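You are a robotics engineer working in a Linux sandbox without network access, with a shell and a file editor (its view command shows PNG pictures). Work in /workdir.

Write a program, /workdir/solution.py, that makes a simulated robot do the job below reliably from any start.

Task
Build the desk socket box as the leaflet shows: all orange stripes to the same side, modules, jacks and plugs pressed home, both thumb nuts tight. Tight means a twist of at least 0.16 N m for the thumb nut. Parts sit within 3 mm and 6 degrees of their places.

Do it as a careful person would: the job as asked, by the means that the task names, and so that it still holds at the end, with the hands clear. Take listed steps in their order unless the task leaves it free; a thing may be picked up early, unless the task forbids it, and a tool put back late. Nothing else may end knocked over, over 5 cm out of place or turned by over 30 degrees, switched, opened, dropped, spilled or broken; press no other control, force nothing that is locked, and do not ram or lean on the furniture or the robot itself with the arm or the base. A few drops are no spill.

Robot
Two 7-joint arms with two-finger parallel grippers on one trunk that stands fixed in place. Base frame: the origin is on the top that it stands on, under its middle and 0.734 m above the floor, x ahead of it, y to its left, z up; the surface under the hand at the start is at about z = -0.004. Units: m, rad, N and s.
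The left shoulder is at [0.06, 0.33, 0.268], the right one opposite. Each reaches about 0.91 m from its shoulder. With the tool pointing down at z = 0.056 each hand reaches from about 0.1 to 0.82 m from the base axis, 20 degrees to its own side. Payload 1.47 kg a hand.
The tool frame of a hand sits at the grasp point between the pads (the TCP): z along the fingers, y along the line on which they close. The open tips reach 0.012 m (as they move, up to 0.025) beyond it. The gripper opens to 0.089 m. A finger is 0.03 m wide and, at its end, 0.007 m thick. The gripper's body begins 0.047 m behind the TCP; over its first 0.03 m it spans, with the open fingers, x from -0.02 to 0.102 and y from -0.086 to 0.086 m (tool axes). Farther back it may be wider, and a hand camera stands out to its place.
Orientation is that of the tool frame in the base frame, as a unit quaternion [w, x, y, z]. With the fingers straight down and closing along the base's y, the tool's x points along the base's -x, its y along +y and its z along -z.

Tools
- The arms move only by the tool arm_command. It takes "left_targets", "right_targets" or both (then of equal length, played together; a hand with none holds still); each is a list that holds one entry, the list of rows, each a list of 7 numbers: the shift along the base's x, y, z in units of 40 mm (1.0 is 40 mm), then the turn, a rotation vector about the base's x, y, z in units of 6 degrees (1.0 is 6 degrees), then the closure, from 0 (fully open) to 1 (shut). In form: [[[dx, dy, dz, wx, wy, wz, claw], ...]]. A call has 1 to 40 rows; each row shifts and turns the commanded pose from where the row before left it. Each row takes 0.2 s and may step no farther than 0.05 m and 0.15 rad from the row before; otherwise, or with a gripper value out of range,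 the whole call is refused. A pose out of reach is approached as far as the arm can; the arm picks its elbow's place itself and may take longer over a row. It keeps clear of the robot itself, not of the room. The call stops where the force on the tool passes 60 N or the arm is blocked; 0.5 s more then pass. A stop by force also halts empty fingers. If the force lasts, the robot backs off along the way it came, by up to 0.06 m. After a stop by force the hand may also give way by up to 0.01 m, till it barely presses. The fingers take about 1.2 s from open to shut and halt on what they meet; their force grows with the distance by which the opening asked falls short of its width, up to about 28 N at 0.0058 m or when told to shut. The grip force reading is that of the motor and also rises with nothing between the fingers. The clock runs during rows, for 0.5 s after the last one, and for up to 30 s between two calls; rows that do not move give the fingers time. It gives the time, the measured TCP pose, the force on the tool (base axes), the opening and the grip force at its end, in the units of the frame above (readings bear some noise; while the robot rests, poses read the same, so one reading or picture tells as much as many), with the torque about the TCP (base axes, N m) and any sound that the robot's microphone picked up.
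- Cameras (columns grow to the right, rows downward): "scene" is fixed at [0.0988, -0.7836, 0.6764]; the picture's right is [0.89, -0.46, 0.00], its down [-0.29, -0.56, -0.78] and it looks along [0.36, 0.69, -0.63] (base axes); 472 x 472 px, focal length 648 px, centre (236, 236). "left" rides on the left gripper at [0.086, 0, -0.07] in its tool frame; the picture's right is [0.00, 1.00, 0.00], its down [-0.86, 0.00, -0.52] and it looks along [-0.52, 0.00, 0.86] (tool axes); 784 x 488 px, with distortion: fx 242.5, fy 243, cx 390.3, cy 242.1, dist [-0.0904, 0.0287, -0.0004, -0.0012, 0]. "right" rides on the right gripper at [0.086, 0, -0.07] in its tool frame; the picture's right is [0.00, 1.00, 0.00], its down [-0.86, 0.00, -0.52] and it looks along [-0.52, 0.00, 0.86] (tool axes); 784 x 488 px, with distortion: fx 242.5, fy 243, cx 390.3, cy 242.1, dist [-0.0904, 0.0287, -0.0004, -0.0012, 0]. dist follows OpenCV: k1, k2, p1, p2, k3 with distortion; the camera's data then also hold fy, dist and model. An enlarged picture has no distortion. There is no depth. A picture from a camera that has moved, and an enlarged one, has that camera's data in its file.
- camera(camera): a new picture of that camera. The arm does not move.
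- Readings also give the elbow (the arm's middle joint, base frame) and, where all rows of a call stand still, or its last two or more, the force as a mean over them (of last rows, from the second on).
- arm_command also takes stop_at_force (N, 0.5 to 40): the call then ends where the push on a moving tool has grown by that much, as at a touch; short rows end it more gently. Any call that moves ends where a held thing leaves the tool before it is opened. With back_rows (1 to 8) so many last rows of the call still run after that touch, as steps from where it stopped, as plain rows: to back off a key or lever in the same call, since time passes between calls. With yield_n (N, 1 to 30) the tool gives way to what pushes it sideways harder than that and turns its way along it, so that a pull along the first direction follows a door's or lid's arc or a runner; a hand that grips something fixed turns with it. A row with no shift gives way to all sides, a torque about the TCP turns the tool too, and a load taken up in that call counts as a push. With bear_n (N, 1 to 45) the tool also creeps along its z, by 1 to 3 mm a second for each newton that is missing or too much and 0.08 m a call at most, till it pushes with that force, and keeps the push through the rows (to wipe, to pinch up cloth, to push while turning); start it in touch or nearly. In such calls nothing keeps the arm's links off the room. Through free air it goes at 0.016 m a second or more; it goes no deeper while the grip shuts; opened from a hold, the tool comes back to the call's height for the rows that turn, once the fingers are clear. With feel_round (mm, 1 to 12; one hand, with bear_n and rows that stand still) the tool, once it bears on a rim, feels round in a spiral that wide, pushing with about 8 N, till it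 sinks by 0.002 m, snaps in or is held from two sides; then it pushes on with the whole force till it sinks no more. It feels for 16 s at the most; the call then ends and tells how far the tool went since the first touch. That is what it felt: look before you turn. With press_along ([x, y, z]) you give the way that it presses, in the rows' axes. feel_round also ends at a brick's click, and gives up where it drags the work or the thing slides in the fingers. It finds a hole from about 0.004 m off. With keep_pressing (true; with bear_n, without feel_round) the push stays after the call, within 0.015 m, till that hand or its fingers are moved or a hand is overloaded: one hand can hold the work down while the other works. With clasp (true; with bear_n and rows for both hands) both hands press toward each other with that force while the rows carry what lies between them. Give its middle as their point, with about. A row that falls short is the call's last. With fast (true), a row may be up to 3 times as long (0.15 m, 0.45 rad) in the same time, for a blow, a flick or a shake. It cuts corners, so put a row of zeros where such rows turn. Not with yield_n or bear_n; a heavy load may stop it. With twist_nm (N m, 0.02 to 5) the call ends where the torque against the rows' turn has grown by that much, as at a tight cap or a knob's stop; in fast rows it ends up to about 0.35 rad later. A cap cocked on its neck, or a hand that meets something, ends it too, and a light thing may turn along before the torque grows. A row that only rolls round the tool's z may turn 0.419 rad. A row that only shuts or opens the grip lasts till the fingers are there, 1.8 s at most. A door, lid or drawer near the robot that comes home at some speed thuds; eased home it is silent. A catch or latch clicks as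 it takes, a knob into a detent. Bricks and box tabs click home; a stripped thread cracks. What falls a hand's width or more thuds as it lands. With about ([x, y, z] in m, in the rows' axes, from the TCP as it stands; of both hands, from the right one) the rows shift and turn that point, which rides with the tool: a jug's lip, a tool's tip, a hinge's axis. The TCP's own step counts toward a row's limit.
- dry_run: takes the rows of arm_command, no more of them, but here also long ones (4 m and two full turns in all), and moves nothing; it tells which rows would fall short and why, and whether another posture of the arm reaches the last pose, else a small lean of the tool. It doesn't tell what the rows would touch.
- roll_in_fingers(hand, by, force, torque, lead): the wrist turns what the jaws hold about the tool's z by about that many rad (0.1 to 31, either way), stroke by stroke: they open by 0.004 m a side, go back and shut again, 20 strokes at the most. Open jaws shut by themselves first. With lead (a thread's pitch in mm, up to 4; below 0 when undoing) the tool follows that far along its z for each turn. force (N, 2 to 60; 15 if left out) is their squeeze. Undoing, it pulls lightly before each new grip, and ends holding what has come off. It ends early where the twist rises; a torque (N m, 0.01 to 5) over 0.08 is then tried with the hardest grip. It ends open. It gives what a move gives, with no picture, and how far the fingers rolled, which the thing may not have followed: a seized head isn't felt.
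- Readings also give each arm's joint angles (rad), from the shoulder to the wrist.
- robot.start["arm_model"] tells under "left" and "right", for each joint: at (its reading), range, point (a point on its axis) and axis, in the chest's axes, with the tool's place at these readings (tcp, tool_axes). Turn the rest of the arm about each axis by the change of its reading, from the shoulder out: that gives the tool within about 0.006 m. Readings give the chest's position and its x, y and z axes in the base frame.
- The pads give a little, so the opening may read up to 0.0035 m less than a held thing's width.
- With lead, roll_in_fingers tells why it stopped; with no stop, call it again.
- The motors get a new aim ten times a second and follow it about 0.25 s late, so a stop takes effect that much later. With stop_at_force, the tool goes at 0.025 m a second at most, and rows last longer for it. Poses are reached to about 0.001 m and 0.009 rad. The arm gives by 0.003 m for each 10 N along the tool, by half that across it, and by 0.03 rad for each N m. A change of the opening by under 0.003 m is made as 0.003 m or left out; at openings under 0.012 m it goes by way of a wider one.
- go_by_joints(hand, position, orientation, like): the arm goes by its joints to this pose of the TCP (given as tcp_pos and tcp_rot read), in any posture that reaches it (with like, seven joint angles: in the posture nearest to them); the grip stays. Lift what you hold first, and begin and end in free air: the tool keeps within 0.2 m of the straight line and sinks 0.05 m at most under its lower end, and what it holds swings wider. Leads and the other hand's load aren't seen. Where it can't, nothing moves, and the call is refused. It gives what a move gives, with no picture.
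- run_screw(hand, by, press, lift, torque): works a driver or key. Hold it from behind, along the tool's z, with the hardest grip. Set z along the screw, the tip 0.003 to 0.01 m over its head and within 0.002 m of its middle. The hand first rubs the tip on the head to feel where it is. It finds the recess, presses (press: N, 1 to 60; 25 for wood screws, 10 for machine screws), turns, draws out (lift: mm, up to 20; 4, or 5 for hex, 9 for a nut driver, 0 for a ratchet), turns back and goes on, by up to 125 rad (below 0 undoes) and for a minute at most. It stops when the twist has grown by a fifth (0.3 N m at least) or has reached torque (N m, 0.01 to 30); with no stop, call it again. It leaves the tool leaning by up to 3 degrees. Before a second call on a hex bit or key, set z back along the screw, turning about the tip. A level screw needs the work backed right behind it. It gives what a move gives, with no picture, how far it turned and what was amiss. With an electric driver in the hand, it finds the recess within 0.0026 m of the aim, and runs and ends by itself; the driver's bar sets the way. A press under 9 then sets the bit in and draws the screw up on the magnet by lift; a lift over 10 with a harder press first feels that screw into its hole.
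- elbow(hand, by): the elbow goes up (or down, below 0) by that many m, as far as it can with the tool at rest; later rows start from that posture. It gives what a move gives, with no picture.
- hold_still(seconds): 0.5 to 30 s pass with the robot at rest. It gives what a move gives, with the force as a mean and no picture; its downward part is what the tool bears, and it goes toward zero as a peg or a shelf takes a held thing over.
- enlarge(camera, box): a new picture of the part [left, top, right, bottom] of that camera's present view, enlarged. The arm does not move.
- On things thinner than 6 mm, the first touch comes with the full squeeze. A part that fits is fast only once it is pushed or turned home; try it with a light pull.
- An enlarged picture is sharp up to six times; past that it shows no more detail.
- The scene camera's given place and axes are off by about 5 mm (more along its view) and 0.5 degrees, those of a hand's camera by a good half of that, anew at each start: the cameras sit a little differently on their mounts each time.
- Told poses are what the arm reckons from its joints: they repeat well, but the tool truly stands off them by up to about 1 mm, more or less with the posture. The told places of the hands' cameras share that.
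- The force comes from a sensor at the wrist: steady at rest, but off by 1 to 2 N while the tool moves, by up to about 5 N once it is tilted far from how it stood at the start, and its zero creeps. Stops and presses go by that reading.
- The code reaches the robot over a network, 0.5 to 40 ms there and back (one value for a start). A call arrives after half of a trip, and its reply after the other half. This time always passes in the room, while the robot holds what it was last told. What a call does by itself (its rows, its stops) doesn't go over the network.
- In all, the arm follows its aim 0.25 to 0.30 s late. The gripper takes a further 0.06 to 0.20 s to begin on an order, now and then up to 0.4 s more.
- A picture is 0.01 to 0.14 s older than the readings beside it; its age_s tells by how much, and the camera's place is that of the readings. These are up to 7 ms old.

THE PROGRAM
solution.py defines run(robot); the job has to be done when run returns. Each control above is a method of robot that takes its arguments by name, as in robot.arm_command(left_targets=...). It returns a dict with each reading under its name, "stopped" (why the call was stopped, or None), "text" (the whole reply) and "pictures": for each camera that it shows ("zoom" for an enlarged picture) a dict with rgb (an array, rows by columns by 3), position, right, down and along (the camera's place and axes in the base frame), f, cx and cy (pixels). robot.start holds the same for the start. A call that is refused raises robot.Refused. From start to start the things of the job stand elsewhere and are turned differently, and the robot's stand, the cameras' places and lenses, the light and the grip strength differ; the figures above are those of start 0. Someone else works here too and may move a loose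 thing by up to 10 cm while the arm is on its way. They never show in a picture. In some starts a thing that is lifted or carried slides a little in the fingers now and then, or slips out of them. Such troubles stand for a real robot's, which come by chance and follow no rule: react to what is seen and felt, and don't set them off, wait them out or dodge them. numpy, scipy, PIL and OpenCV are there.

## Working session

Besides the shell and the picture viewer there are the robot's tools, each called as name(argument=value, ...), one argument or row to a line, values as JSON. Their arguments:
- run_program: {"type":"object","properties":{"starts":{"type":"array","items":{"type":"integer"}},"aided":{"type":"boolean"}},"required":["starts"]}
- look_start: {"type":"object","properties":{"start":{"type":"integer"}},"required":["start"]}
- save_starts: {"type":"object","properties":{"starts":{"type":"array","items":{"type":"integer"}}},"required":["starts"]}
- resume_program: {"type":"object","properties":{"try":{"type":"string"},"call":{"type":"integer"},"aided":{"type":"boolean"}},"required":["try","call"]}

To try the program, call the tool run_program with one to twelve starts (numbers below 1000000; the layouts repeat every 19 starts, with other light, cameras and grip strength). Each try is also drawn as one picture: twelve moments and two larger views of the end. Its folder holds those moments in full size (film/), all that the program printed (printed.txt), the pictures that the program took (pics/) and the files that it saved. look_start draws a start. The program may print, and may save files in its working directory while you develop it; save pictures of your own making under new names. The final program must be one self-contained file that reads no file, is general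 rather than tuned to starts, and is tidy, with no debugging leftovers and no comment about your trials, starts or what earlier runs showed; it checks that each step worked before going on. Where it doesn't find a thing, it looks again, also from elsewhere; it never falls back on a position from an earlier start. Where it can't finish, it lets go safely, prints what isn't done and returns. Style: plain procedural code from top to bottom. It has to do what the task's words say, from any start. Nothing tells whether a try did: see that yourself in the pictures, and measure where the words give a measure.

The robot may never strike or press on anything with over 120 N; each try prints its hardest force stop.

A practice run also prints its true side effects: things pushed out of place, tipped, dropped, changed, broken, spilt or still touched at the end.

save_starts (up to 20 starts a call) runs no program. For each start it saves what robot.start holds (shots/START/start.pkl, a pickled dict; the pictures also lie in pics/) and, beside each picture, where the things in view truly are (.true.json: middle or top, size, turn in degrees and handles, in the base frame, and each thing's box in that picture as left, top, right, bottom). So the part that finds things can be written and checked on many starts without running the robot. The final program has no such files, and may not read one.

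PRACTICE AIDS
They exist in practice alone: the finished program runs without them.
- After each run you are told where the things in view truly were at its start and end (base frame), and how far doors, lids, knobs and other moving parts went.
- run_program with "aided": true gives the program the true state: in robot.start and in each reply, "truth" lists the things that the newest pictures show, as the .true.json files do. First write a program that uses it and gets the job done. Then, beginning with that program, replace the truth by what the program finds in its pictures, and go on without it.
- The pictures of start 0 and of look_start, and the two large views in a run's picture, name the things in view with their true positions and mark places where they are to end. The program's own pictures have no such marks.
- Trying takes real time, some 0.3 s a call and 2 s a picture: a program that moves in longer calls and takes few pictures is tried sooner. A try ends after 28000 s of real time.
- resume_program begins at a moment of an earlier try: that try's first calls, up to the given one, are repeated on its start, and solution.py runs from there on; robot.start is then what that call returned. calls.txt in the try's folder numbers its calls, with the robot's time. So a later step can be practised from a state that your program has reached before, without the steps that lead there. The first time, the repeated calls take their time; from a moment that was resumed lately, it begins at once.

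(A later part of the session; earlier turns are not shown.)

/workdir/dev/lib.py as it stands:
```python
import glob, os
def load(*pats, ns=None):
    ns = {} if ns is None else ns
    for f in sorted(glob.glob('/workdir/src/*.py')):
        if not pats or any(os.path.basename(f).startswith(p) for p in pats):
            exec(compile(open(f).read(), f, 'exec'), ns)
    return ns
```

```bash
cd /workdir && cat src/70_plan.py src/80_handle.py src/87_room.py
```

```text
# ---------------------------------------------------------------- choosing grasps

SPARE = 0.012  # how much wider than a part the fingers come down on it
RELAY = 2.0  # the cost of putting a part down to take it anew


def grasps_across(part, closing, box):
    """Poses of the tool that close along an axis on a box of a part, each with its width, its flaws and its direction."""
    width, face = np.abs(closing) @ (box[1] - box[0]), box * (1 - np.abs(closing))
    cover, area = grid(*face, np.ptp(face, axis=0).max() / 16) - face.mean(0), np.prod(box[1] - box[0]) / width
    first, sideways = X if closing[2] else -Z, np.linspace(-10, 10, 9 if part.name == "thumb nut" else 5) * MM
    for angle in np.arange(0, 360, 5) * DEG:
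        axes = turn(closing * angle) @ np.column_stack([np.cross(closing, first), closing, first])
        points = cover @ axes
        shifts, depths = (v.ravel() for v in np.meshgrid(sideways, points[:, 2].min() + np.r_[4:13:1.5, 14:30:3] * MM))
        held = (np.abs(points[:, 0] - shifts[:, None]) < 0.014) & (np.abs(points[:, 2] - depths[:, None] + 0.019) < 0.018)
        share = held / np.maximum(held.sum(1, keepdims=True), 1)
        middles = share @ points
        leverage = np.sqrt(np.maximum(share @ (points ** 2).sum(1) - (middles ** 2).sum(1), 1e-12))
        aside = np.linalg.norm((middles @ axes.T + face.mean(0) - part.shape["middle"])[:, :2], axis=1)
        flaws = (3 * MM / leverage) ** 2 + 20e-6 / (held.mean(1) * area + 1e-9) + (aside / 0.012) ** 2 + (shifts / 0.025) ** 2 + (depths / 0.06) ** 2
        places = np.column_stack([shifts, 0 * shifts, depths - tip_of(width)]) @ axes.T + face.mean(0) + np.abs(closing) * box.mean(0)
        yield [(pose(axes, place), width, flaw) for place, flaw in zip(places, flaws) if flaw < 3]


def grasps_of(part):
    """Many poses of the tool on a part; those of a group differ only by a shift."""
    if part.kind.grasps is None:
        box = part.shape["boxes"][part.kind.grip]
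        ways_to_close = [(X, box), (Y, box)]
        if part.name == "thumb nut":
            ways_to_close = [(Y, np.array([(-3.2, -12.1, 6), (3.2, 12.1, 14)]) * MM)]
        if part.name in JACKS:
            ways_to_close.append((Z, np.array([part.shape["boxes"][0, 0], (*part.shape["boxes"][0, 1, :2], box[1, 2])])))
        groups = [group for closing, box in ways_to_close for sign in (-1, 1) for group in grasps_across(part, sign * closing, box)]
        found = [(*grasp, i) for i, group in enumerate(groups) for grasp in group]
        part.kind.grasps = Record(**dict(zip(("poses", "widths", "flaws", "groups"), map(np.array, zip(*found)))))
    return part.kind.grasps


def some_of(grasps, chosen):
    return Record(**{key: values[chosen] for key, values in vars(grasps).items()})


def alike(part, t):
    """The poses in which a part looks the same as in t."""
    return np.array([t @ pose(turn(Z * 2 * np.pi * i / part.kind.turns)) for i in range(part.kind.turns)])


def heights(tools, widths):
    """How high the lowest point of the shut hand is at each pose."""
    lowest = np.zeros(len(tools))
    for width in np.unique(widths):
        middles, radii = hand_balls(width)
        same = widths == width
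        lowest[same] = (tools[same, 2, :3] @ middles.T - radii - 2 * MM * (radii > 0.01)).min(1) + tools[same, 2, 3]
    return lowest - 2.2 * MM * np.abs(2 * tools[:, 2, 0] * tools[:, 2, 2])


def hold_costs(cell, part, poses, grasps, spare=SPARE, ease=8 * MM):
    """What it costs each arm to hold a part at each of some poses by each grasp; without end where it can't."""
    costs = np.full((len(poses), 2, len(grasps.poses)), np.inf)
    upward = np.einsum("ni,gij->ngj", poses[:, 2, :3], grasps.poses[:, :3, :3])
    n, g = np.nonzero((upward[..., 2] < -0.05) & (np.abs(upward[..., 1]) < 0.3))
    above = heights(poses[n] @ grasps.poses[g], grasps.widths[g]) > cell.desk + 2.5 * MM
    n, g = n[above], g[above]
    tools, gap = poses[n] @ grasps.poses[g], np.zeros(len(n))
    boxes = obstacles(cell, part)
    tall = [box for box in boxes if apply(box[0], box[1][1])[2] > 0.09]
    for width in np.unique(grasps.widths[g]):
        same = grasps.widths[g] == width
        checks = ((0, width, boxes), (0, width + spare, boxes), (0.04, width + spare, tall), (0.085, width + spare, tall))
        gap[same] = np.min([hand_gaps(shifted(tools[same], Z * rise), opening, some, ease) for rise, opening, some in checks], 0)
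    n, g, tools, gap = (v[gap > 0] for v in (n, g, tools, gap))
    if len(n):
        _, first, group = np.unique(n * 10 ** 6 + grasps.groups[g], return_index=True, return_inverse=True)
        for side, arm in enumerate(cell.arms):
            q, slack = joints_for(arm, tools[first])
            lifted, slack_lifted = joints_for(arm, shifted(tools[first], Z * 0.085), q)
            other = parked_solids(other_of(cell, arm))
            apart = np.min([arm_gaps(arm, q, boxes + other + [desk_top(cell, 0)]), arm_gaps(arm, lifted, tall + other),
                            *[hand_gaps(shifted(tools[first], Z * rise), WIDEST, other, 0.05) for rise in (0, 0.1)]], 0)
            room = np.minimum(gap * 8 * MM / ease, apart[group] - 5 * MM)
            lean = np.arccos(np.clip(-tools[:, 2, 2], -1, 1))
            costs[n, side, g] = strain(np.minimum(slack, slack_lifted)[group], room) + lean ** 2 + (1 - apart[group] / 0.05) + misgiving(arm, tools)
    return costs


def free_spots(cell, part, count):
    """Poses by chance in which a part could rest in the open, well within the desk."""
    places = grid((0.13, -0.47, 0), (0.52, 0.37, 0), 0.015) + Z * (cell.desk + 0.01)
    size = np.linalg.norm(part.shape["hi"] - part.shape["lo"]) / 2
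    room = room_at(places, obstacles(cell, part) + cell.reserved, size + 0.06) - size
    chance = np.clip(room - 0.012, 1e-6, None) ** 3
    rests = part.shape["rests"]
    likely = np.array([1 + 6 * (t[2, 2] > 0.99) + 6 * (abs(t[2, :3] @ part.kind.lies) > 0.9) for t in rests])
    picks = zip(cell.dice.choice(places, count, p=chance / chance.sum()), cell.dice.choice(len(rests), count, p=likely / likely.sum()))
    spots = []
    for place, i in picks:
        t = pose(turn(Z * cell.dice.uniform(0, 2 * np.pi))) @ rests[i]
        spots.append(shifted(t, (place - apply(t, part.shape["middle"])) * (1, 1, 0) + Z * cell.desk))
    return np.array(spots)


def seat_costs(cell, part, seats, grasps):
    """The costs of bringing a part to each of the seats; an upright hand, or else one with its camera on top, sees them best."""
    camera_side = grasps.poses[:, 2, 0]
    slant = np.where(camera_side > 0, 2.5, 12) * camera_side ** 2 + 1.5 * np.abs(camera_side)
    costs = hold_costs(cell, part, shifted(seats, Z * part.kind.proud), grasps, 6 * MM, 3 * MM)
    if part.name == "thumb nut":  # an upright hand turns it on through the next two of its like poses
        slant = np.where(np.abs(camera_side) < 1e-4, 0, np.inf)
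        costs = np.max([np.roll(costs, i, 0) for i in range(3)], 0)
    return costs + slant + grasps.flaws


def plan_move(cell, part, seats):
    """The next move of a part on its best way to one of the seats, at once or by a spot on the desk; without seats, its best grasp."""
    grasps, starts = grasps_of(part), alike(part, part.pose)
    here = hold_costs(cell, part, starts, grasps) + grasps.flaws
    goals, there = (seats, seat_costs(cell, part, seats, grasps)) if len(seats) else (starts, here)
    onward = there
    if len(seats) and (here.min(0) + there.min(0)).min() > RELAY + there.min() + 1.0:
        fits = [heights(t @ grasps.poses, grasps.widths) > 3 * MM for t in part.shape["rests"]]
        order = np.argsort(grasps.flaws + np.minimum(here.min((0, 1)), 9) + np.minimum(there.min((0, 1)), 9))
        marks = np.column_stack([grasps.groups, *fits, np.isfinite(here).any((0, 1)), np.isfinite(there).any((0, 1))])
        few = order[np.unique(marks[order], axis=0, return_index=True)[1]]
        grasps, here, there = some_of(grasps, few), here[..., few], there[..., few]
        spots = free_spots(cell, part, 150)
        costs, onward = hold_costs(cell, part, spots, grasps), there
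        for _ in range(3):
            from_spots = (costs + grasps.flaws + onward.min(0)).min((1, 2))
            onward = np.vstack([there, costs + RELAY + from_spots[:, None, None]])
        goals = np.vstack([seats, spots])
    total = here.min(0) + onward.min(0)
    side, g = np.unravel_index(np.argmin(total), total.shape)
    log("plan", part.name, total[side, g], "direct", (here.min(0) + there.min(0)).min(), "here", here.min(), "there", there.min())  # dev
    if np.isinf(total[side, g]):
        raise Setback("found no way to carry the %s" % part.name)
    goal = np.argmin(onward[:, side, g])
    return Record(arm=cell.arms[side], start=starts[np.argmin(here[:, side, g])], grasp=grasps.poses[g], width=grasps.widths[g],
                  goal=goals[goal], seat=goal if goal < len(seats) else None)


def spot_for_load(cell, arm):
    """Where the held part is best put down as it sits in the fingers; if need be, it is let go a little over the desk."""
    grasp = Record(poses=inverse(arm.in_hand)[None], widths=np.array([arm.width]), groups=np.zeros(1, int))
    spots = free_spots(cell, arm.held, 600)
    costs = np.min([hold_costs(cell, arm.held, shifted(spots, Z * lift), grasp)[:, cell.arms.index(arm), 0] + 600 * lift
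                    for lift in (0, 5 * MM, 15 * MM)], 0)
    if np.isinf(costs.min()):
        raise Setback("found no place to put the %s down" % arm.held.name)
    return spots[np.argmin(costs + 2 * np.linalg.norm(spots[:, :3, 3] - arm.tool[:3, 3], axis=1))]
# ---------------------------------------------------------------- picking up and putting down

def around(shape, t, margin):
    return apply(t, corners(shape["lo"] - margin, shape["hi"] + margin))


def descend(cell, arm, target, force, slowly=6 * MM):
    """Moves the tool over the target and down to it, the last bit slowly, or till it touches something."""
    over = shifted(target, Z * max(arm.tool[2, 3] - target[2, 3] - 2 * MM, 0))
    near = shifted(target, Z * min(slowly, over[2, 3] - target[2, 3]))
    rows = rows_through(arm.tool, [over, near], arm.opening, 5 * MM) + rows_through(near, [target], arm.opening, 1.5 * MM)
    return command(cell, arm, rows, stop_at_force=force)


def rise(cell, arm, height):
    return glide(cell, arm, shifted(arm.tool, Z * min(height, 6 * MM)), shifted(arm.tool, Z * height), stride=0.015)


def nearest_alike(part, t, wanted):
    """Pose t, or one in which the part looks the same, nearest to the wanted pose."""
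    return min(alike(part, t), key=lambda other: off_by(other, wanted))


def inspect(cell, arm, part):
    """Looks closely at a part on the desk and at its surroundings; it has to be there, and be what it seemed."""
    middle = centre_of(part)
    take_in(cell, view_of(cell, arm, middle + corners((-0.07, -0.07, 0), (0.07, 0.07, 0))))
    if part.pose is None or np.linalg.norm(centre_of(part) - middle) > 0.02:
        raise Setback("the %s isn't where it was" % part.name)
    view = view_of(cell, arm, around(part.shape, part.pose, 8 * MM))
    judge_paints(cell, view, part)
    names = [part.name] + [name for family in (MODULES, JACKS) if part.name in family for name in family if name != part.name]
    flat, t = rated_fit(view, part.shape, settled(cell, part.shape, part.pose), (3 * MM, 3 * MM, 1 * MM, 0, 0, 5 * DEG), 0.5)
    tilted, leaning = rated_fit(view, part.shape, t, (3 * MM, 3 * MM, 3 * MM, 8 * DEG, 8 * DEG, 5 * DEG), 0.5)
    rating, name, t = best_turned(view, names, leaning if tilted > flat + 0.2 else t, (2 * MM, 2 * MM, 0, 0, 0, 3 * DEG), 0.5)
    if rating < 0.78:
        guesses = [shifted(settled(cell, part.shape, part.pose), shift) for shift in corners((-6 * MM, -6 * MM, 0), (6 * MM, 6 * MM, 0))[::2]]
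        others = [best_turned(view, [name], guess, (6 * MM, 6 * MM, 0, 0, 0, 10 * DEG), 0.5) for guess in guesses + tumbled(cell, part.shape, t)]
        rating, name, t = max([(rating, name, t)] + [other for other in others if other[0] > rating + 0.08], key=lambda found: found[0])
    log("inspect", part.name, "->", name, rating, flat, tilted, (t[:3, 3] - part.pose[:3, 3]) / MM, turn_between(part.pose, t) / DEG)  # dev
    if name != part.name or rating < 0.8 * SURE:
        lose(part)
        for other in cell.parts:
            if other.name == name and not other.seated and rating > SURE:
                other.pose, other.rating = t, rating
        raise Setback("the %s isn't what it seemed" % part.name)
    part.pose, part.rating = t, rating


def look_at_load(cell, arm, least=0.4):
    """Finds how the held part sits in the fingers; it counts as having slid only where that fits the picture much better."""
    part, middle = arm.held, apply(arm.in_hand, arm.held.shape["middle"])
    view = view_of(cell, arm, around(part.shape, arm.tool @ arm.in_hand, 8 * MM))
    view["camera"] = arm.camera
    set_screens(view, [(np.eye(4), box) for box in hand_screens(arm.width)])
    span = np.array([4 * MM, 0.8 * MM, 4 * MM, 1.5 * DEG, 6 * DEG, 1.5 * DEG])
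    t, share = fit_pose(view, part.shape, arm.in_hand, 0.3 * span, (0.15 * MM, 0.1 * MM, 0.15 * MM, 0.2 * DEG, 0.2 * DEG, 0.1 * DEG))
    shifts = [(0, 0), (0, 7), (-6, 3), (6, 3)] + [(0, -7), (0, 14), (0, 21), (-7, 11), (7, 11)] * (share < 0.5)
    slides = [np.array([x * MM, 0, z * MM, 0, angle * DEG, 0]) for x, z in shifts for angle in (-11, 0, 11)]
    slid, better = max((fit_pose(view, part.shape, nudged(arm.in_hand, slide, middle), span, 0.4 * span) for slide in slides),
                       key=lambda fit: fit[1] - 3 * off_by(fit[0], t))
    log("load", part.name, share, (apply(t, part.shape["middle"]) - middle) / MM, turn_between(arm.in_hand, t) / DEG, "or", better, (apply(slid, part.shape["middle"]) - middle) / MM, turn_between(arm.in_hand, slid)[1] / DEG)  # dev
    if better > share + 0.15 + 3 * off_by(slid, t):
        log("SLID")  # dev
        t, share = slid, better
    if share < least:
        raise Setback("can't see how the %s sits in the fingers" % part.name)
    arm.in_hand = nearest_alike(part, t, arm.in_hand)


def pick(cell, part, move):
    """Takes a part from the desk by the planned grasp."""
    arm, tool = move.arm, move.start @ move.grasp
    lowest = heights(tool[None], np.array([move.width]))[0]
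    reach(cell, arm, shifted(tool, Z * (max(top_of(part.shape, part.pose) + 0.012, cell.desk + 0.048) - lowest)), move.width + SPARE)
    inspect(cell, arm, part)
    start = nearest_alike(part, part.pose, move.start)
    tool = start @ move.grasp
    if off_by(start, move.start) > 0.035 or hand_gaps(tool[None], move.width + SPARE, obstacles(cell, part))[0] < -1 * MM:
        raise Setback("the %s needs another grasp" % part.name)
    arrived(arm, descend(cell, arm, tool, 6), tool, 3.5 * MM)
    set_opening(cell, arm, 0)
    log("gripped", part.name, arm.width / MM, "of", move.width / MM, "off", (arm.tool[:3, 3] - tool[:3, 3]) / MM, turn_between(tool, arm.tool) / DEG, arm.force, DEV["reply"][arm.hand + "_grip_force"])  # dev
    if not -4.5 * MM < arm.width - move.width < 1.5 * MM:
        lose(part)
        raise Setback("the fingers missed the %s" % part.name)
    arm.held, arm.in_hand, arm.grip_width = part, inverse(arm.tool) @ start, arm.width
    arm.in_hand = nudged(arm.in_hand, np.r_[0, -apply(arm.in_hand, move.grasp[:3, 3])[1], 0, np.cross(arm.in_hand[:3, :3] @ move.grasp[:3, 1], Y)], np.zeros(3))
    lose(part)
    if rise(cell, arm, 0.05)["stopped"]:
        raise Setback("the %s didn't come up" % part.name)
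    look_at_load(cell, arm)


def let_go(cell, arm, spare):
    """Opens the fingers by a little and draws them up off the part, which stays as it is."""
    part = arm.held
    part.pose, part.rating, arm.held = arm.tool @ arm.in_hand, SURE, None
    set_opening(cell, arm, min(arm.width + 1.5 * MM + spare, WIDEST))
    rise(cell, arm, max(top_of(part.shape, part.pose) + 0.012 - heights(arm.tool[None], np.array([arm.width]))[0], 0.012))


def put_down(cell, arm, spot):
    """Sets the held part down on the desk in this pose."""
    part = arm.held
    reach(cell, arm, shifted(spot, Z * 0.05) @ inverse(arm.in_hand))
    look_at_load(cell, arm, least=0)
    take_in(cell, view_of(cell, arm, apply(spot, part.shape["middle"]) + corners((-0.06, -0.06, 0), (0.06, 0.06, 0))))
    tool, boxes = spot @ inverse(arm.in_hand), solids(cell)
    if min(hand_gaps(tool[None], arm.width + SPARE, boxes)[0], load_gaps(tool[None], part.shape, arm.in_hand, boxes)[0]) < -1 * MM:
        raise Setback("there is no room to put the %s down" % part.name)
    for force in (3, 5):
        if arm.tool[2, 3] > tool[2, 3] + 3 * MM:
            descend(cell, arm, shifted(tool, -Z * 3 * MM), force, 7 * MM)
    log("put down", part.name, (arm.tool[2, 3] - tool[2, 3]) / MM, arm.force)  # dev
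    if arm.tool[2, 3] > tool[2, 3] + 0.018:
        raise Setback("something lies where the %s was to be put down" % part.name)
    let_go(cell, arm, SPARE)
    part.pose = shifted(part.pose, Z * (cell.desk - bottom_of(part.shape, part.pose)))


# ---------------------------------------------------------------- seating and pressing

FIRMEST = 47  # N, more than any push fit takes


def look_at_seat(cell, arm, seat, *ignore):
    """Fixes the housing's pose from a close picture of what is round a seat."""
    housing, middle = cell.housing, seat[:3, 3] * (1, 1, 0) + Z * 0.05
    at_end = abs(middle[0]) > 0.15
    view = view_of(cell, arm, apply(housing.pose, middle + corners((-0.04, -0.036, -0.05 * at_end), (0.04, 0.036, 0))))
    screen_off(cell, view, housing)
    shape, guess = dict(assembly(cell, *ignore), middle=middle, spacing=2.5 * MM), shifted(housing.pose, Z * (cell.desk - housing.pose[2, 3]))
    span, sigma = (5 * MM, 5 * MM, 0.7 * MM, 0, 0, 1.5 * DEG), (4 * MM, 4 * MM, 0.4 * MM, 0, 0, 1 * DEG)
    t, share = fit_pose(view, shape, guess, span, sigma)
    for step in SPREAD[1:25] * (0.012, 0.012, 0, 0, 0, 3 * DEG) if share < 0.7 else []:
        other, better = fit_pose(view, shape, nudged(guess, step, apply(guess, middle)), span, sigma)
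        if better > share + 0.03:
            t, share = other, better
    log("seat seen", share, (apply(t, middle) - apply(guess, middle)) / MM, turn_between(housing.pose, t)[2] / DEG)  # dev
    if share < 0.4:
        raise Setback("the housing isn't where it was")
    move_housing(cell, t)
    return view


def over_seat(cell, arm, seat, height):
    """The pose of the tool that holds its part this high over the seat."""
    return shifted(cell.housing.pose @ seat, Z * height) @ inverse(arm.in_hand)


def height_over(cell, arm, seat):
    return (arm.tool @ arm.in_hand)[2, 3] - (cell.housing.pose @ seat)[2, 3]


def line_up(cell, arm, seat):
    """Brings the held part just over where it enters, checking both by sight."""
    entry = arm.held.kind.entry
    reach(cell, arm, over_seat(cell, arm, seat, entry + 0.014))
    for _ in range(3):
        look_at_load(cell, arm)
        look_at_seat(cell, arm, seat)
        if off_by(arm.tool, over_seat(cell, arm, seat, entry + 0.014)) < 3.5 * MM:
            break
        travel(cell, arm, over_seat(cell, arm, seat, entry + 0.014))
    room = hand_gaps(over_seat(cell, arm, seat, arm.held.kind.proud)[None], arm.width + 3 * MM, obstacles(cell))[0]
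    if room < -1.5 * MM:
        raise Setback("the %s sits badly in the fingers" % arm.held.name)
    glide(cell, arm, *[over_seat(cell, arm, seat, entry + height) for height in (9 * MM, 3.5 * MM)], stride=2 * MM, stop_at_force=8)


def insert(cell, arm, seat):
    """Lowers the held part into its seat, feeling for the hole where it meets a rim; tells whether it may be let go."""
    kind, unloaded = arm.held.kind, arm.force
    log("lined up", (inverse(cell.housing.pose @ seat) @ arm.tool @ arm.in_hand)[:3, 3] / MM, turn_between(cell.housing.pose @ seat, arm.tool @ arm.in_hand) / DEG, "lean", np.arccos(-arm.tool[2, 2]) / DEG)  # dev
    stages = [(0, kind.entry + 1.5 * MM), (0, kind.entry - 4 * MM), (0, kind.proud)]
    if arm.held.name == "end cap":  # drawn outward against its stud, it gets past the housing's edge
        stages[2:2] = [(2 * MM, kind.entry - 6 * MM), (2 * MM, kind.entry - 13 * MM)]
    glide(cell, arm, *[over_seat(cell, arm, seat @ pose(place=X * out), height) for out, height in stages], stride=1.6 * MM, stop_at_force=12)
    log("inserted", (inverse(cell.housing.pose @ seat) @ arm.tool @ arm.in_hand)[:3, 3] / MM, arm.force)  # dev
    for force in (14, 20, 26):
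        height = height_over(cell, arm, seat)
        if height < kind.guided:
            break
        if force > 14 and height > 0.78 * kind.entry:
            stay(cell, arm, 3, bear_n=10, feel_round=3, press_along=[0, 0, -1])
            log("felt", (inverse(cell.housing.pose @ seat) @ arm.tool @ arm.in_hand)[:3, 3] / MM, arm.force)  # dev
        else:
            nudge(cell, arm, Z * (kind.proud - height - 0.4 * MM * (force - 10)), 1.6 * MM, stop_at_force=force)
            log("pushed", (inverse(cell.housing.pose @ seat) @ arm.tool @ arm.in_hand)[:3, 3] / MM, arm.force)  # dev
    if height_over(cell, arm, seat) > kind.guided:
        return False
    if arm.held.name == "stick light":  # it is too slim to stand under a finger tip
        push_till_snap(cell, arm, unloaded)
    return True


def press_poses(part):
    """Poses of the tool whose finger tips stand on the middle of a part's top; on the switch they stand either side of the rocker."""
    top = part.shape["boxes"][part.kind.grip, 1, 2] if part.name in MODULES else part.shape["hi"][2]
    width, yaws = (0.028, (90, 270)) if part.name == "switch module" else (0.0, range(0, 360, 30))
    stances = [(0, 0), (0, -6), (0, 6)] + [(lean, -12.5 * np.sign(lean)) for lean in (-40, -30, -20, -10, 10, 20, 30)]
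    found = [(pose(turn(Z * yaw * DEG) @ DOWN @ turn(Y * lean * DEG), Z * (top + 3.5 * MM)) @ pose(place=(-x * MM, 0, 3.5 * MM - tip_of(width))),
              width, 0.01 * x ** 2 + 0.5 * (yaw % 90 > 0)) for yaw in yaws for lean, x in stances]
    poses, widths, flaws = map(np.array, zip(*found))
    return Record(poses=poses, widths=widths, flaws=flaws, groups=np.arange(len(poses)))


def push_till_snap(cell, arm, unloaded):
    """Pushes down, harder and harder till a snap is heard or the force is spent, and eases off.
    The arm gives outward under the load, so it is steered back all the while."""
    start, pushed, snaps = arm.tool[:3, 3], np.zeros(3), cell.heard.count("snap")
    inward = unit((arm.shoulder - start) * (1, 1, 0))
    for _ in range(12):
        force = arm.force - unloaded
        if force[2] > FIRMEST or cell.heard.count("snap") > snaps or arm.tool[2, 3] < start[2] - 0.018:
            break
        step = (start - arm.tool[:3, 3] + force * 0.5 * MM) * (1, 1, 0) + (0.2 * inward - Z) * 4.5 * MM
        if arm.opening:  # loaded fingers are left as they stand
            arm.opening = arm.width
        pushed = (pushed + step) * (not nudge(cell, arm, step, 1.3 * MM)["stopped"])
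        log("pressed", (arm.tool[:3, 3] - start) / MM, arm.force - unloaded, arm.width / MM, pushed / MM, pushed @ inward / MM)  # dev
    nudge(cell, arm, Z * 4 * MM * (not arm.held) + Z * (arm.tool[2, 3] - start[2]) - pushed, 6 * MM)


def press(cell, part):
    """Presses a part home with the finger tips, and then feels that it has stayed down."""
    presses, home = press_poses(part), cell.housing.pose @ part.seat
    costs = hold_costs(cell, part, home[None], presses, 0, 2 * MM)[0] + presses.flaws + part.setbacks * cell.dice.random(len(presses.poses))
    costs += [[3 * off_by(arm.tool, home @ t) for t in presses.poses] for arm in cell.arms]
    side, best = np.unravel_index(np.argmin(costs), costs.shape)
    if np.isinf(costs[side, best]):
        raise Setback("found no way to press the %s" % part.name)
    arm, tool = cell.arms[side], home @ presses.poses[best]
    reach(cell, arm, shifted(tool, Z * (part.kind.entry + 4 * MM)), presses.widths[best])
    unloaded = arm.force
    for pushes in range(4):
        descend(cell, arm, shifted(tool, -Z * 6 * MM), 4, 0.016)
        proud = arm.tool[2, 3] - tool[2, 3]
        log("press touch", (arm.tool[:3, 3] - tool[:3, 3]) / MM, arm.force - unloaded)  # dev
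        part.home = -3 * MM < proud < 2.2 * MM if "snap" in cell.heard else pushes > 1 and abs(proud) < 1 * MM
        if part.home or proud < -3 * MM or pushes == 3:
            break
        push_till_snap(cell, arm, unloaded)
    rise(cell, arm, 0.02)
    if proud < -3 * MM:
        lose(part)
    if not part.home:
        raise Setback("the %s isn't home" % part.name)


# ---------------------------------------------------------------- making room

def loose_parts(cell):
    return [part for part in cell.parts if part.pose is not None and not part.seated]


def move_aside(cell, part):
    move = plan_move(cell, part, [])
    pick(cell, part, move)
    put_down(cell, move.arm, spot_for_load(cell, move.arm))


def movable_parts(cell):
    """The loose parts that lie on the desk."""
    return [part for part in loose_parts(cell) if bottom_of(part.shape, part.pose) < cell.desk + 6 * MM]


def clear_round(cell, place, *keep):
    """Moves one of the parts nearest to a hemmed-in place aside."""
    apart = {part: np.linalg.norm(centre_of(part) - place) for part in movable_parts(cell) if part not in keep}
    if min(apart.values(), default=1) < 0.13:
        move_aside(cell, min(apart, key=lambda part: apart[part] * cell.dice.uniform(1, 1.5)))


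def clear_seat(cell, part, seat):
    """Moves aside what reaches into the room that a part is to take."""
    room = [(cell.housing.pose @ seat, box, 0) for box in part.shape["boxes"]]
    for other in loose_parts(cell):
        if other is not part and other.pose is not None and load_gaps(other.pose[None], other.shape, np.eye(4), room)[0] < 4 * MM:
            move_aside(cell, other)


def cramped(cell, poses):
    """By how much the housing, at each of some poses, is too near the robot for an upright hand to work at ease."""
    spine = spread_over(poses, np.linspace(-STUD, STUD, 7)[:, None] * X * MM)
    posts = [(arm.shoulder, 0.26) for arm in cell.arms] + [(np.zeros(3), 0.16)]
    return np.max([radius - np.linalg.norm((spine - post)[..., :2], axis=2).min(1) for post, radius in posts], 0)


def plan_slide(cell):
    """The shortest slide that takes the housing into the open: the poses on its way, and the parts that lie in it."""
    start = cell.housing.pose
    steps = np.array([(x, y, 0, 0, 0, yaw) for x, y, _ in grid((-0.17, -0.17, 0), (0.17, 0.17, 0), 0.02) for yaw in np.arange(-24, 25, 6) * DEG])
    ways = np.array([[nudged(start, step * share, start[:3, 3]) for share in np.linspace(0, 1, 6)] for step in steps])
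    ends = spread_over(ways[:, -1], np.array([-0.186 * X, 0.186 * X]))[..., :2]
    good = (cramped(cell, ways[:, -1]) < 0) & ((ends > (0.05, -0.5)) & (ends < (0.52, 0.4))).all((1, 2))
    steps, ways = steps[good], ways[good]
    balls = np.array([(x, 0, 10, 40) for x in np.linspace(-150, 150, 11)] + [(x, y, 5, 12) for x in (-176, 176) for y in (-28, 28)]) * MM

    def meets(boxes):
        gap = gaps(ways.reshape(-1, 4, 4), balls[:, :3], balls[:, 3], boxes).reshape(len(ways), -1)
        return gap[:, 1:].min(1) < np.minimum(gap[:, 0], 8 * MM)

    movable = movable_parts(cell)
    blocked = np.array([meets([(part.pose, box, 0) for box in part.shape["boxes"]]) for part in movable]).reshape(len(movable), len(ways))
    costs = np.linalg.norm(steps * (1, 1, 0, 0, 0, 0.15), axis=1) + 0.05 * blocked.sum(0)
    costs[meets(solids(cell, cell.housing, *cell.parts))] = np.inf
    if not np.isfinite(costs).any():
        raise Setback("found no better place for the housing")
    best = np.argmin(costs)
    log("slide", steps[best], [part.name for part, hit in zip(movable, blocked[:, best]) if hit])  # dev
    return ways[best], [part for part, hit in zip(movable, blocked[:, best]) if hit]


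def slide_housing(cell):
    """Takes the housing by its sides and, bearing its weight, slides it clear of the robot's feet."""
    housing, width = cell.housing, 0.066
    poses, in_the_way = plan_slide(cell)
    cell.reserved = [(t, housing.shape["boxes"][0], 0.015) for t in poses]
    for part in in_the_way:
        move_aside(cell, part)
    cell.reserved = []
    found = [pose(turn(Z * yaw) @ DOWN @ turn(Y * lean * DEG), (x * MM, 0, 0.03)) @ pose(place=-Z * tip_of(width))
             for yaw in (0, np.pi) for lean in (-30, -15, 0, 15) for x in range(-96, 97, 24)]
    grasps = Record(poses=np.array(found), widths=np.full(len(found), width), groups=np.arange(len(found)))
    costs = hold_costs(cell, housing, poses, grasps).max(0) + 15 * np.abs(grasps.poses[:, 0, 3])
    costs[:, hand_gaps(grasps.poses, width, [(part.seat, box, 0) for part in seated_parts(cell) for box in part.shape["boxes"]]) < 3 * MM] = np.inf
    side, best = np.unravel_index(np.argmin(costs), costs.shape)
    if np.isinf(costs[side, best]):
        clear_round(cell, centre_of(housing))
        raise Setback("found no hold on the housing")
    arm, tools = cell.arms[side], poses @ grasps.poses[best]
    reach(cell, arm, shifted(tools[0], Z * 0.05), width + SPARE)
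    housing.rating = SURE
    look_at_seat(cell, arm, grasps.poses[best])
    if off_by(housing.pose, poses[0]) > 5 * MM:
        raise Setback("the housing isn't where it was")
    arrived(arm, descend(cell, arm, tools[0], 6), tools[0])
    set_opening(cell, arm, 0)
    glide(cell, arm, *shifted(tools, Z * 4 * MM), tools[-1], stride=4 * MM, stop_at_force=25)
    log("slid", arm.width, arm.force, off_by(arm.tool, tools[-1]))  # dev
    move_housing(cell, arm.tool @ inverse(grasps.poses[best]))
    set_opening(cell, arm, width + SPARE)
    rise(cell, arm, 0.05)
```

```bash
cd /workdir && cat dev/T; dev/T 034_start47 940 1015 200 | head -60
```

```text
#!/usr/bin/env python3
"""T run t0 t1 [width] [all]: the log between two times"""
import sys,glob,re
r=sorted(glob.glob('/workdir/runs/%s*'%sys.argv[1]),key=len)[0]; w=int(sys.argv[4]) if len(sys.argv)>4 else 150; pics=[]
for l in open(r+'/log.txt'):
    try: t=float(l[:6])
    except ValueError: pass
    if not float(sys.argv[2])<=t<=float(sys.argv[3]): continue
    l=re.sub(r' +',' ',l.strip()); l=re.sub(r'; the commanded pose.*','',l); l=l.replace(': the force on the tool changed by as much as was asked',' TOUCH'); l=re.sub(r' \([a-z]* hand\)','',l); l=re.sub(r'(\.\d\d)\d+',r'\1',l) if 'travel' not in l and 'search' not in l and 'refused' not in l else l; l=l.replace('[ ','[').replace(' ]',']')
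    l=re.sub(r'hardest press of base, trunk or arm so far: \d+ N( \| )?','',l)
    if l.rstrip().endswith('>>'): continue
    if ' picture ' in l: pics.append(l.split()[2]); continue
    if len(sys.argv)<6 and re.search('blob| check| long| travel |STATE',l): continue
    print(l[:w]+(' {p%s}'%','.join(pics) if pics else '')); pics=[]
941.9 ===== thumb nut
941.9 plan thumb nut inf direct inf here 3.16 there inf
941.9 plan charger 3.16 direct 3.16 here 1.58 there 1.58
950.7 inspect charger -> charger 0.71 0.71 0.70 [0.10 -0.01 0.51] [0.86 -0.54 0.03] {p128,129}
958.2 gripped charger 36.5 of 36.0 off [-0.40 0.51 0.51] [0.36 -0.11 -0.08] [0.7 0.4 0.6] 27.0
959.6 load charger 0.72 [-0.10 0.09 0.12] [-0.02 0.19 -0.12] or 0.85 [-0.22 0.11 0.22] 0.62 {p130}
960.7 refused right from [0.091 -0.129 0.103] [1.464 -0.595 0.094 2.93 -0.098 1.023 2.738] to [0.142 -0.071 0.133] [1.14 -0.397 0. 2.701 0.197 1.036 -2.519] Refused: it found no way there; nothing mov
969.2 load charger 0.72 [-0.04 -0.00 0.08] [-0.09 0.11 -0.04] or 0.78 [-0.50 -0.11 0.82] -0.58 {p131}
973.4 >> stopped in row 14 TOUCH {p132}
973.4 put down charger 1.45 [0.6 -0.2 0.8]
975.7 SETBACK found no way to carry the thumb nut
978.3 ===== thumb nut
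978.3 plan thumb nut inf direct inf here 3.10 there inf
978.3 SETBACK found no way to carry the thumb nut
982.9 ===== thumb nut
982.9 plan thumb nut inf direct inf here 3.10 there inf
982.9 SETBACK found no way to carry the thumb nut
985.8 ===== thumb nut
985.8 plan thumb nut inf direct inf here 3.10 there inf
985.8 SETBACK found no way to carry the thumb nut
988.9 ===== thumb nut
988.9 plan thumb nut inf direct inf here 3.10 there inf
988.9 SETBACK found no way to carry the thumb nut
992.0 ===== thumb nut
992.0 plan thumb nut inf direct inf here 3.10 there inf
992.0 SETBACK found no way to carry the thumb nut
995.0 ===== thumb nut
995.0 plan thumb nut inf direct inf here 3.10 there inf
995.0 SETBACK found no way to carry the thumb nut
998.1 ===== thumb nut
998.1 plan thumb nut inf direct inf here 3.10 there inf
998.1 SETBACK found no way to carry the thumb nut
1001.0 ===== thumb nut
1001.0 plan thumb nut inf direct inf here 3.10 there inf
1001.0 SETBACK found no way to carry the thumb nut
1004.1 ===== thumb nut
1004.1 plan thumb nut inf direct inf here 3.10 there inf
1004.1 SETBACK found no way to carry the thumb nut
1013.4 END cpu 129 {p133,134}
```

```bash
cd /workdir && ls runs/034_start47 runs/034_start47/film; cat dev/data.py | head -80; cat src/45_clear.py
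```

```text
runs/034_start47:
calls.txt
film
film.png
log.txt
pics
printed.txt
solution.py
state
views.pkl
z

runs/034_start47/film:
00_0s.png
01_47s.png
02_87s.png
03_128s.png
04_183s.png
05_257s.png
06_322s.png
07_445s.png
08_616s.png
09_760s.png
10_894s.png
11_1013s.png
import sys; sys.path.insert(0,'/workdir/dev')
import lib, pickle, time, glob, os; lib.load(ns=globals())
np.set_printoptions(suppress=True,precision=3,linewidth=200)
def log(*a): pass
def metas(run):
    out=[]
    with open(run+'/views.pkl','rb') as f:
        while True:
            try: out.append(pickle.load(f))
            except EOFError: return out
def get_view(run,n,M=None):
    m=(M or metas(run))[n-1]; v=make_view(dict(m['picture'],rgb=cv2.imread('%s/z/%03d.jpg'%(run,n))[...,::-1]),m['camera'])
    v.update(tool=m['tool'],meta=m); set_screens(v,[(m['tool'],b) for b in hand_screens(m['width'])]); return v
def image(v,gain=None):
    im=v['levels'][0][...,::-1]; return np.clip(im*(gain or 125/np.median(im)),0,255).astype(np.uint8).copy()
def draw(view,shape,t,im=None,col=(0,255,0),r=3):
    if im is None: im=image(view)
    for p in edge_samples(view,shape,t,t[:3,3],shape['spacing']/2)['pixels']: cv2.circle(im,tuple(np.rint(p*4).astype(int)),r,col,-1,cv2.LINE_AA,2)
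    return im
def sheet(ims,n,k=1,out='/workdir/v/a.png'):
    ims=[cv2.resize(i,None,fx=k,fy=k,interpolation=cv2.INTER_AREA) for i in ims]
    while len(ims)%n: ims.append(ims[0]*0)
    cv2.imwrite(out,np.vstack([np.hstack(ims[i:i+n]) for i in range(0,len(ims),n)]))
def offline_cell(start):
    st=pickle.load(open(f'/workdir/shots/{start%19}/start.pkl','rb')); c=new_cell(Record(start=st))
    for a in c.arms: a.q=np.array([-1.08,-0.474,0,2.284,0,1.332,0]); a.tool=tools_at(a,a.q[None])[0]
    return c
def attach(c,v):
    m=v['meta']; a=[a for a in c.arms if a.hand==m['hand']][0]
    for o in c.arms: o.q=np.array([-1.08,-0.474,0,2.284,0,1.332,0]); o.tool=tools_at(o,o.q[None])[0]
    a.q=m['q']; a.tool=m['tool']; a.width=m['width']; v.update(arm=a,width=m['width']); return v
def state(path):
    """offline cell from a saved state"""
    d=pickle.load(open(path,'rb')); c=offline_cell(0); c.desk=d['desk']; c.dice=d['dice']; vars(c).update(d['extra'])
    for o,v in zip(c.things+c.arms,d['things']+d['arms']):
        vars(o).update({k:c.things[x[1]] if isinstance(x,tuple) and x[:1]==('thing',) else x for k,x in v.items() if k not in ('margin',)})
    return c
def state_at(run,t):
    fs=sorted(glob.glob('/workdir/runs/%s/state/*.pkl'%run)); ts=[pickle.load(open(f,'rb'))['t'] for f in fs]
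    return state(fs[int(np.argmin(np.abs(np.array(ts)-t)))])
# ---------------------------------------------------------------- keeping clear

def tip_of(opening):
    """How far the finger tips reach beyond the TCP."""
    return np.sqrt(0.055 ** 2 - (opening / 2 - 0.00895) ** 2) - 0.03004


def hand_balls(opening):
    """Middles and radii of balls that cover a hand, in its tool frame."""
    tip, half = tip_of(opening) / MM, opening / 2 / MM
    side = [(x, half + 3.5, tip - z, 3.5) for x in np.linspace(-12.5, 12.5, 7) for z in (3.5, 8)]
    side += [(x, half + 6.5, tip - z, 6.5) for x in (-9.5, 0, 9.5) for z in (16.5, 24, 32, 40)]
    side += [(0, half + 12, tip - 47, 13), (0, half + 26, tip - 61, 15), (0, half / 2 + 30.5, tip / 2 - 76, 15)]
    side += [(2, 28, -71, 24), (0, 17, -105, 36), (-38, 10, -95, 20)]
    middle = [(2, 0, -71, 24), (88, 0, -78, 21), (66, 0, -95, 13), (46, 0, -108, 14), (0, 0, -140, 42), (0, 0, -175, 43)]
    balls = np.vstack([side, np.multiply(side, (1, -1, 1, 1)), middle]) * MM
    return balls[:, :3], balls[:, 3]


def hand_screens(opening):
    """Boxes of the fingers and the gripper's body, which hide things from its camera."""
    tip, half = tip_of(opening), opening / 2
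    side = np.array([[(-0.016, half, tip - 0.012), (0.016, half + 0.007, tip)],
                     [(-0.016, half, tip - 0.045), (0.016, half + 0.013, tip - 0.010)],
                     [(-0.016, half + 0.003, tip - 0.080), (0.016, half + 0.040, tip - 0.040)]])
    return np.vstack([side, np.sort(side * (1, -1, 1), 1), [[(-0.025, -0.055, -0.09), (0.027, 0.055, -0.046)]]])


def link_balls(arm, q):
    link, middle, radius = arm.balls
    frames = joint_frames(arm, q)[:, link]
    return np.einsum("nbij,bj->nbi", frames[..., :3, :3], middle) + frames[..., :3, 3], radius


def box_at(place, half):
    return np.array([np.subtract(place, half), np.add(place, half)])


def fixtures():
    """The robot's own mast and the feet of its arms: pose, box and the margin round it."""
    mast = pose(turn(-Y * 0.24), (0, 0, 0.1))
    feet = [(np.eye(4), box_at((0.052, y, -0.01), (0.087, 0.065, 0.01)), 3 * MM) for y in (-0.33, 0.33)]
    return feet + [(np.eye(4), box_at((0, 0, 0), (0.005, 0.005, 0.02)), 0.052), (mast, box_at((0, 0, 0.4), (0, 0, 0.4)), 0.035),
                   (np.eye(4), box_at((-0.02, 0, 0.088), (0.1, 0.027, 0.014)), 7 * MM)]


def solids(cell, *ignore):
    """What stands on the desk, as pose, box and the margin round it; with the housing, what sits in it is ignored too."""
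    found = fixtures() + [(np.eye(4), box_at(arm.shoulder * (1, 1, 0.5), (0, 0, 0.17)), 0.065) for arm in cell.arms]
    for thing in cell.things:
        if thing.pose is not None and thing not in ignore and not (thing.seated and cell.housing in ignore):
            found += [(thing.pose, box, 0.5 * MM if thing.seated else thing.margin) for box in thing.shape["boxes"]]
    return found


def backdrop(cell):
    """The leaflet's prop and the wall behind it; till the leaflet is found, wherever they might be."""
    leaflets = [cell.leaflet.pose]
    if cell.leaflet.pose is None:
        leaflets = [pose(turn(Z * (yaw - np.pi / 2))) @ pose(turn(-X * LEAFLET_LEAN), (0, 0.46, 0)) for yaw in (-0.25, 0.25)]
    props = [(t, box_at((0, 0.09, 0.15), (0.2 * len(leaflets), 0.08, 0.14)), 7 * MM) for t in leaflets]
    return props + [(t @ pose(turn(X * LEAFLET_LEAN)), box_at((0, 1.19, 0), (2, 1, 2)), 0.0) for t in leaflets]


def obstacles(cell, *ignore):
    return solids(cell, *ignore) + backdrop(cell)


def desk_top(cell, margin):
    return np.eye(4), box_at((0, 0, cell.desk - 1), (2, 2, 1)), margin


def arm_solids(arm, q):
    """The room that the robot keeps free round an arm."""
    links, radii = link_balls(arm, q[None])
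    hand = [(apply(tools_at(arm, q[None])[0], np.array([0.02, 0, z])), 0.1) for z in (-0.05, -0.15)]
    upper = [(middle, 0.13) for middle in links[0, :6:2]]
    return [(np.eye(4), box_at(middle, 0), radius + 0.04) for middle, radius in [*zip(links[0], radii), *hand, *upper]]


def other_of(cell, arm):
    return cell.arms[cell.arms[0] is arm]


def parking_spots(arm):
    return np.array([pose(turn(Z * yaw) @ DOWN, (0.22, 0.63 * arm.side, 0.3)) for yaw in np.arange(0, 360, 30) * DEG])


def parked_solids(arm):
    return arm_solids(arm, joints_for(arm, parking_spots(arm)[:1])[0][0])


def gaps(tools, middles, radii, boxes, most=0.02):
    """For a body of balls at each of a batch of poses, the least gap to the boxes, up to the most that matters."""
    balls = (tools[:, :3].transpose(1, 0, 2).reshape(-1, 4) @ np.vstack([middles.T, np.ones(len(middles))])).astype(np.float32)
    return ball_gaps(balls.reshape(3, len(tools), len(middles)), np.broadcast_to(radii, len(middles)).astype(np.float32), boxes, most)


def ball_gaps(balls, radii, boxes, most):
    least = np.full(balls.shape[1], most)
    lo, hi = (balls - radii).min(2), (balls + radii).max(2)
    for t, box, margin in boxes:
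        middle, half = apply(t, (box[0] + box[1]) / 2)[:, None], (box[1] - box[0])[:, None] / 2
        extent = np.abs(t[:3, :3]) @ half + margin + most
        near = ((lo < middle + extent) & (hi > middle - extent)).all(0)
        if near.any():
            local = t[:3, :3].T.astype(np.float32) @ (balls[:, near].reshape(3, -1) - middle.astype(np.float32))
            out = np.abs(local) - half.astype(np.float32)
            gap = np.sqrt((np.maximum(out, 0) ** 2).sum(0)) + np.minimum(out.max(0), 0)
            least[near] = np.minimum(least[near], (gap.reshape(-1, len(radii)) - radii).min(1) - margin)
    return least


def room_at(points, boxes, most=0.02):
    return ball_gaps(points.T[..., None], np.zeros(1), boxes, most)


def spread_over(poses, points):
    return points @ poses[:, :3, :3].transpose(0, 2, 1) + poses[:, None, :3, 3]


def hand_gaps(tools, opening, boxes, most=0.02):
    middles, radii = hand_balls(opening)
    return np.minimum(*[gaps(tools, middles[part], radii[part], boxes, most) for part in (radii < 0.01, radii > 0.01)])


def arm_gaps(arm, q, boxes):
    """The gaps of the wrist and the forearm's end; the rest of the arm can't meet anything."""
    middles, radii = link_balls(arm, q)
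    return ball_gaps(middles[:, 10:].transpose(2, 0, 1), radii[10:], boxes, 0.05)


def hull_points(shape):
    return np.vstack([corners(*box) for box in shape["boxes"]])


def bottom_of(shape, t):
    return apply(t, hull_points(shape))[:, 2].min()


def top_of(shape, t):
    return apply(t, hull_points(shape))[:, 2].max()


def load_gaps(tools, shape, in_hand, boxes):
    hull = np.vstack([list(itertools.product(*np.linspace(*box, 3).T)) for box in shape["boxes"]])
    return gaps(tools, apply(in_hand, hull), 0, boxes)
```

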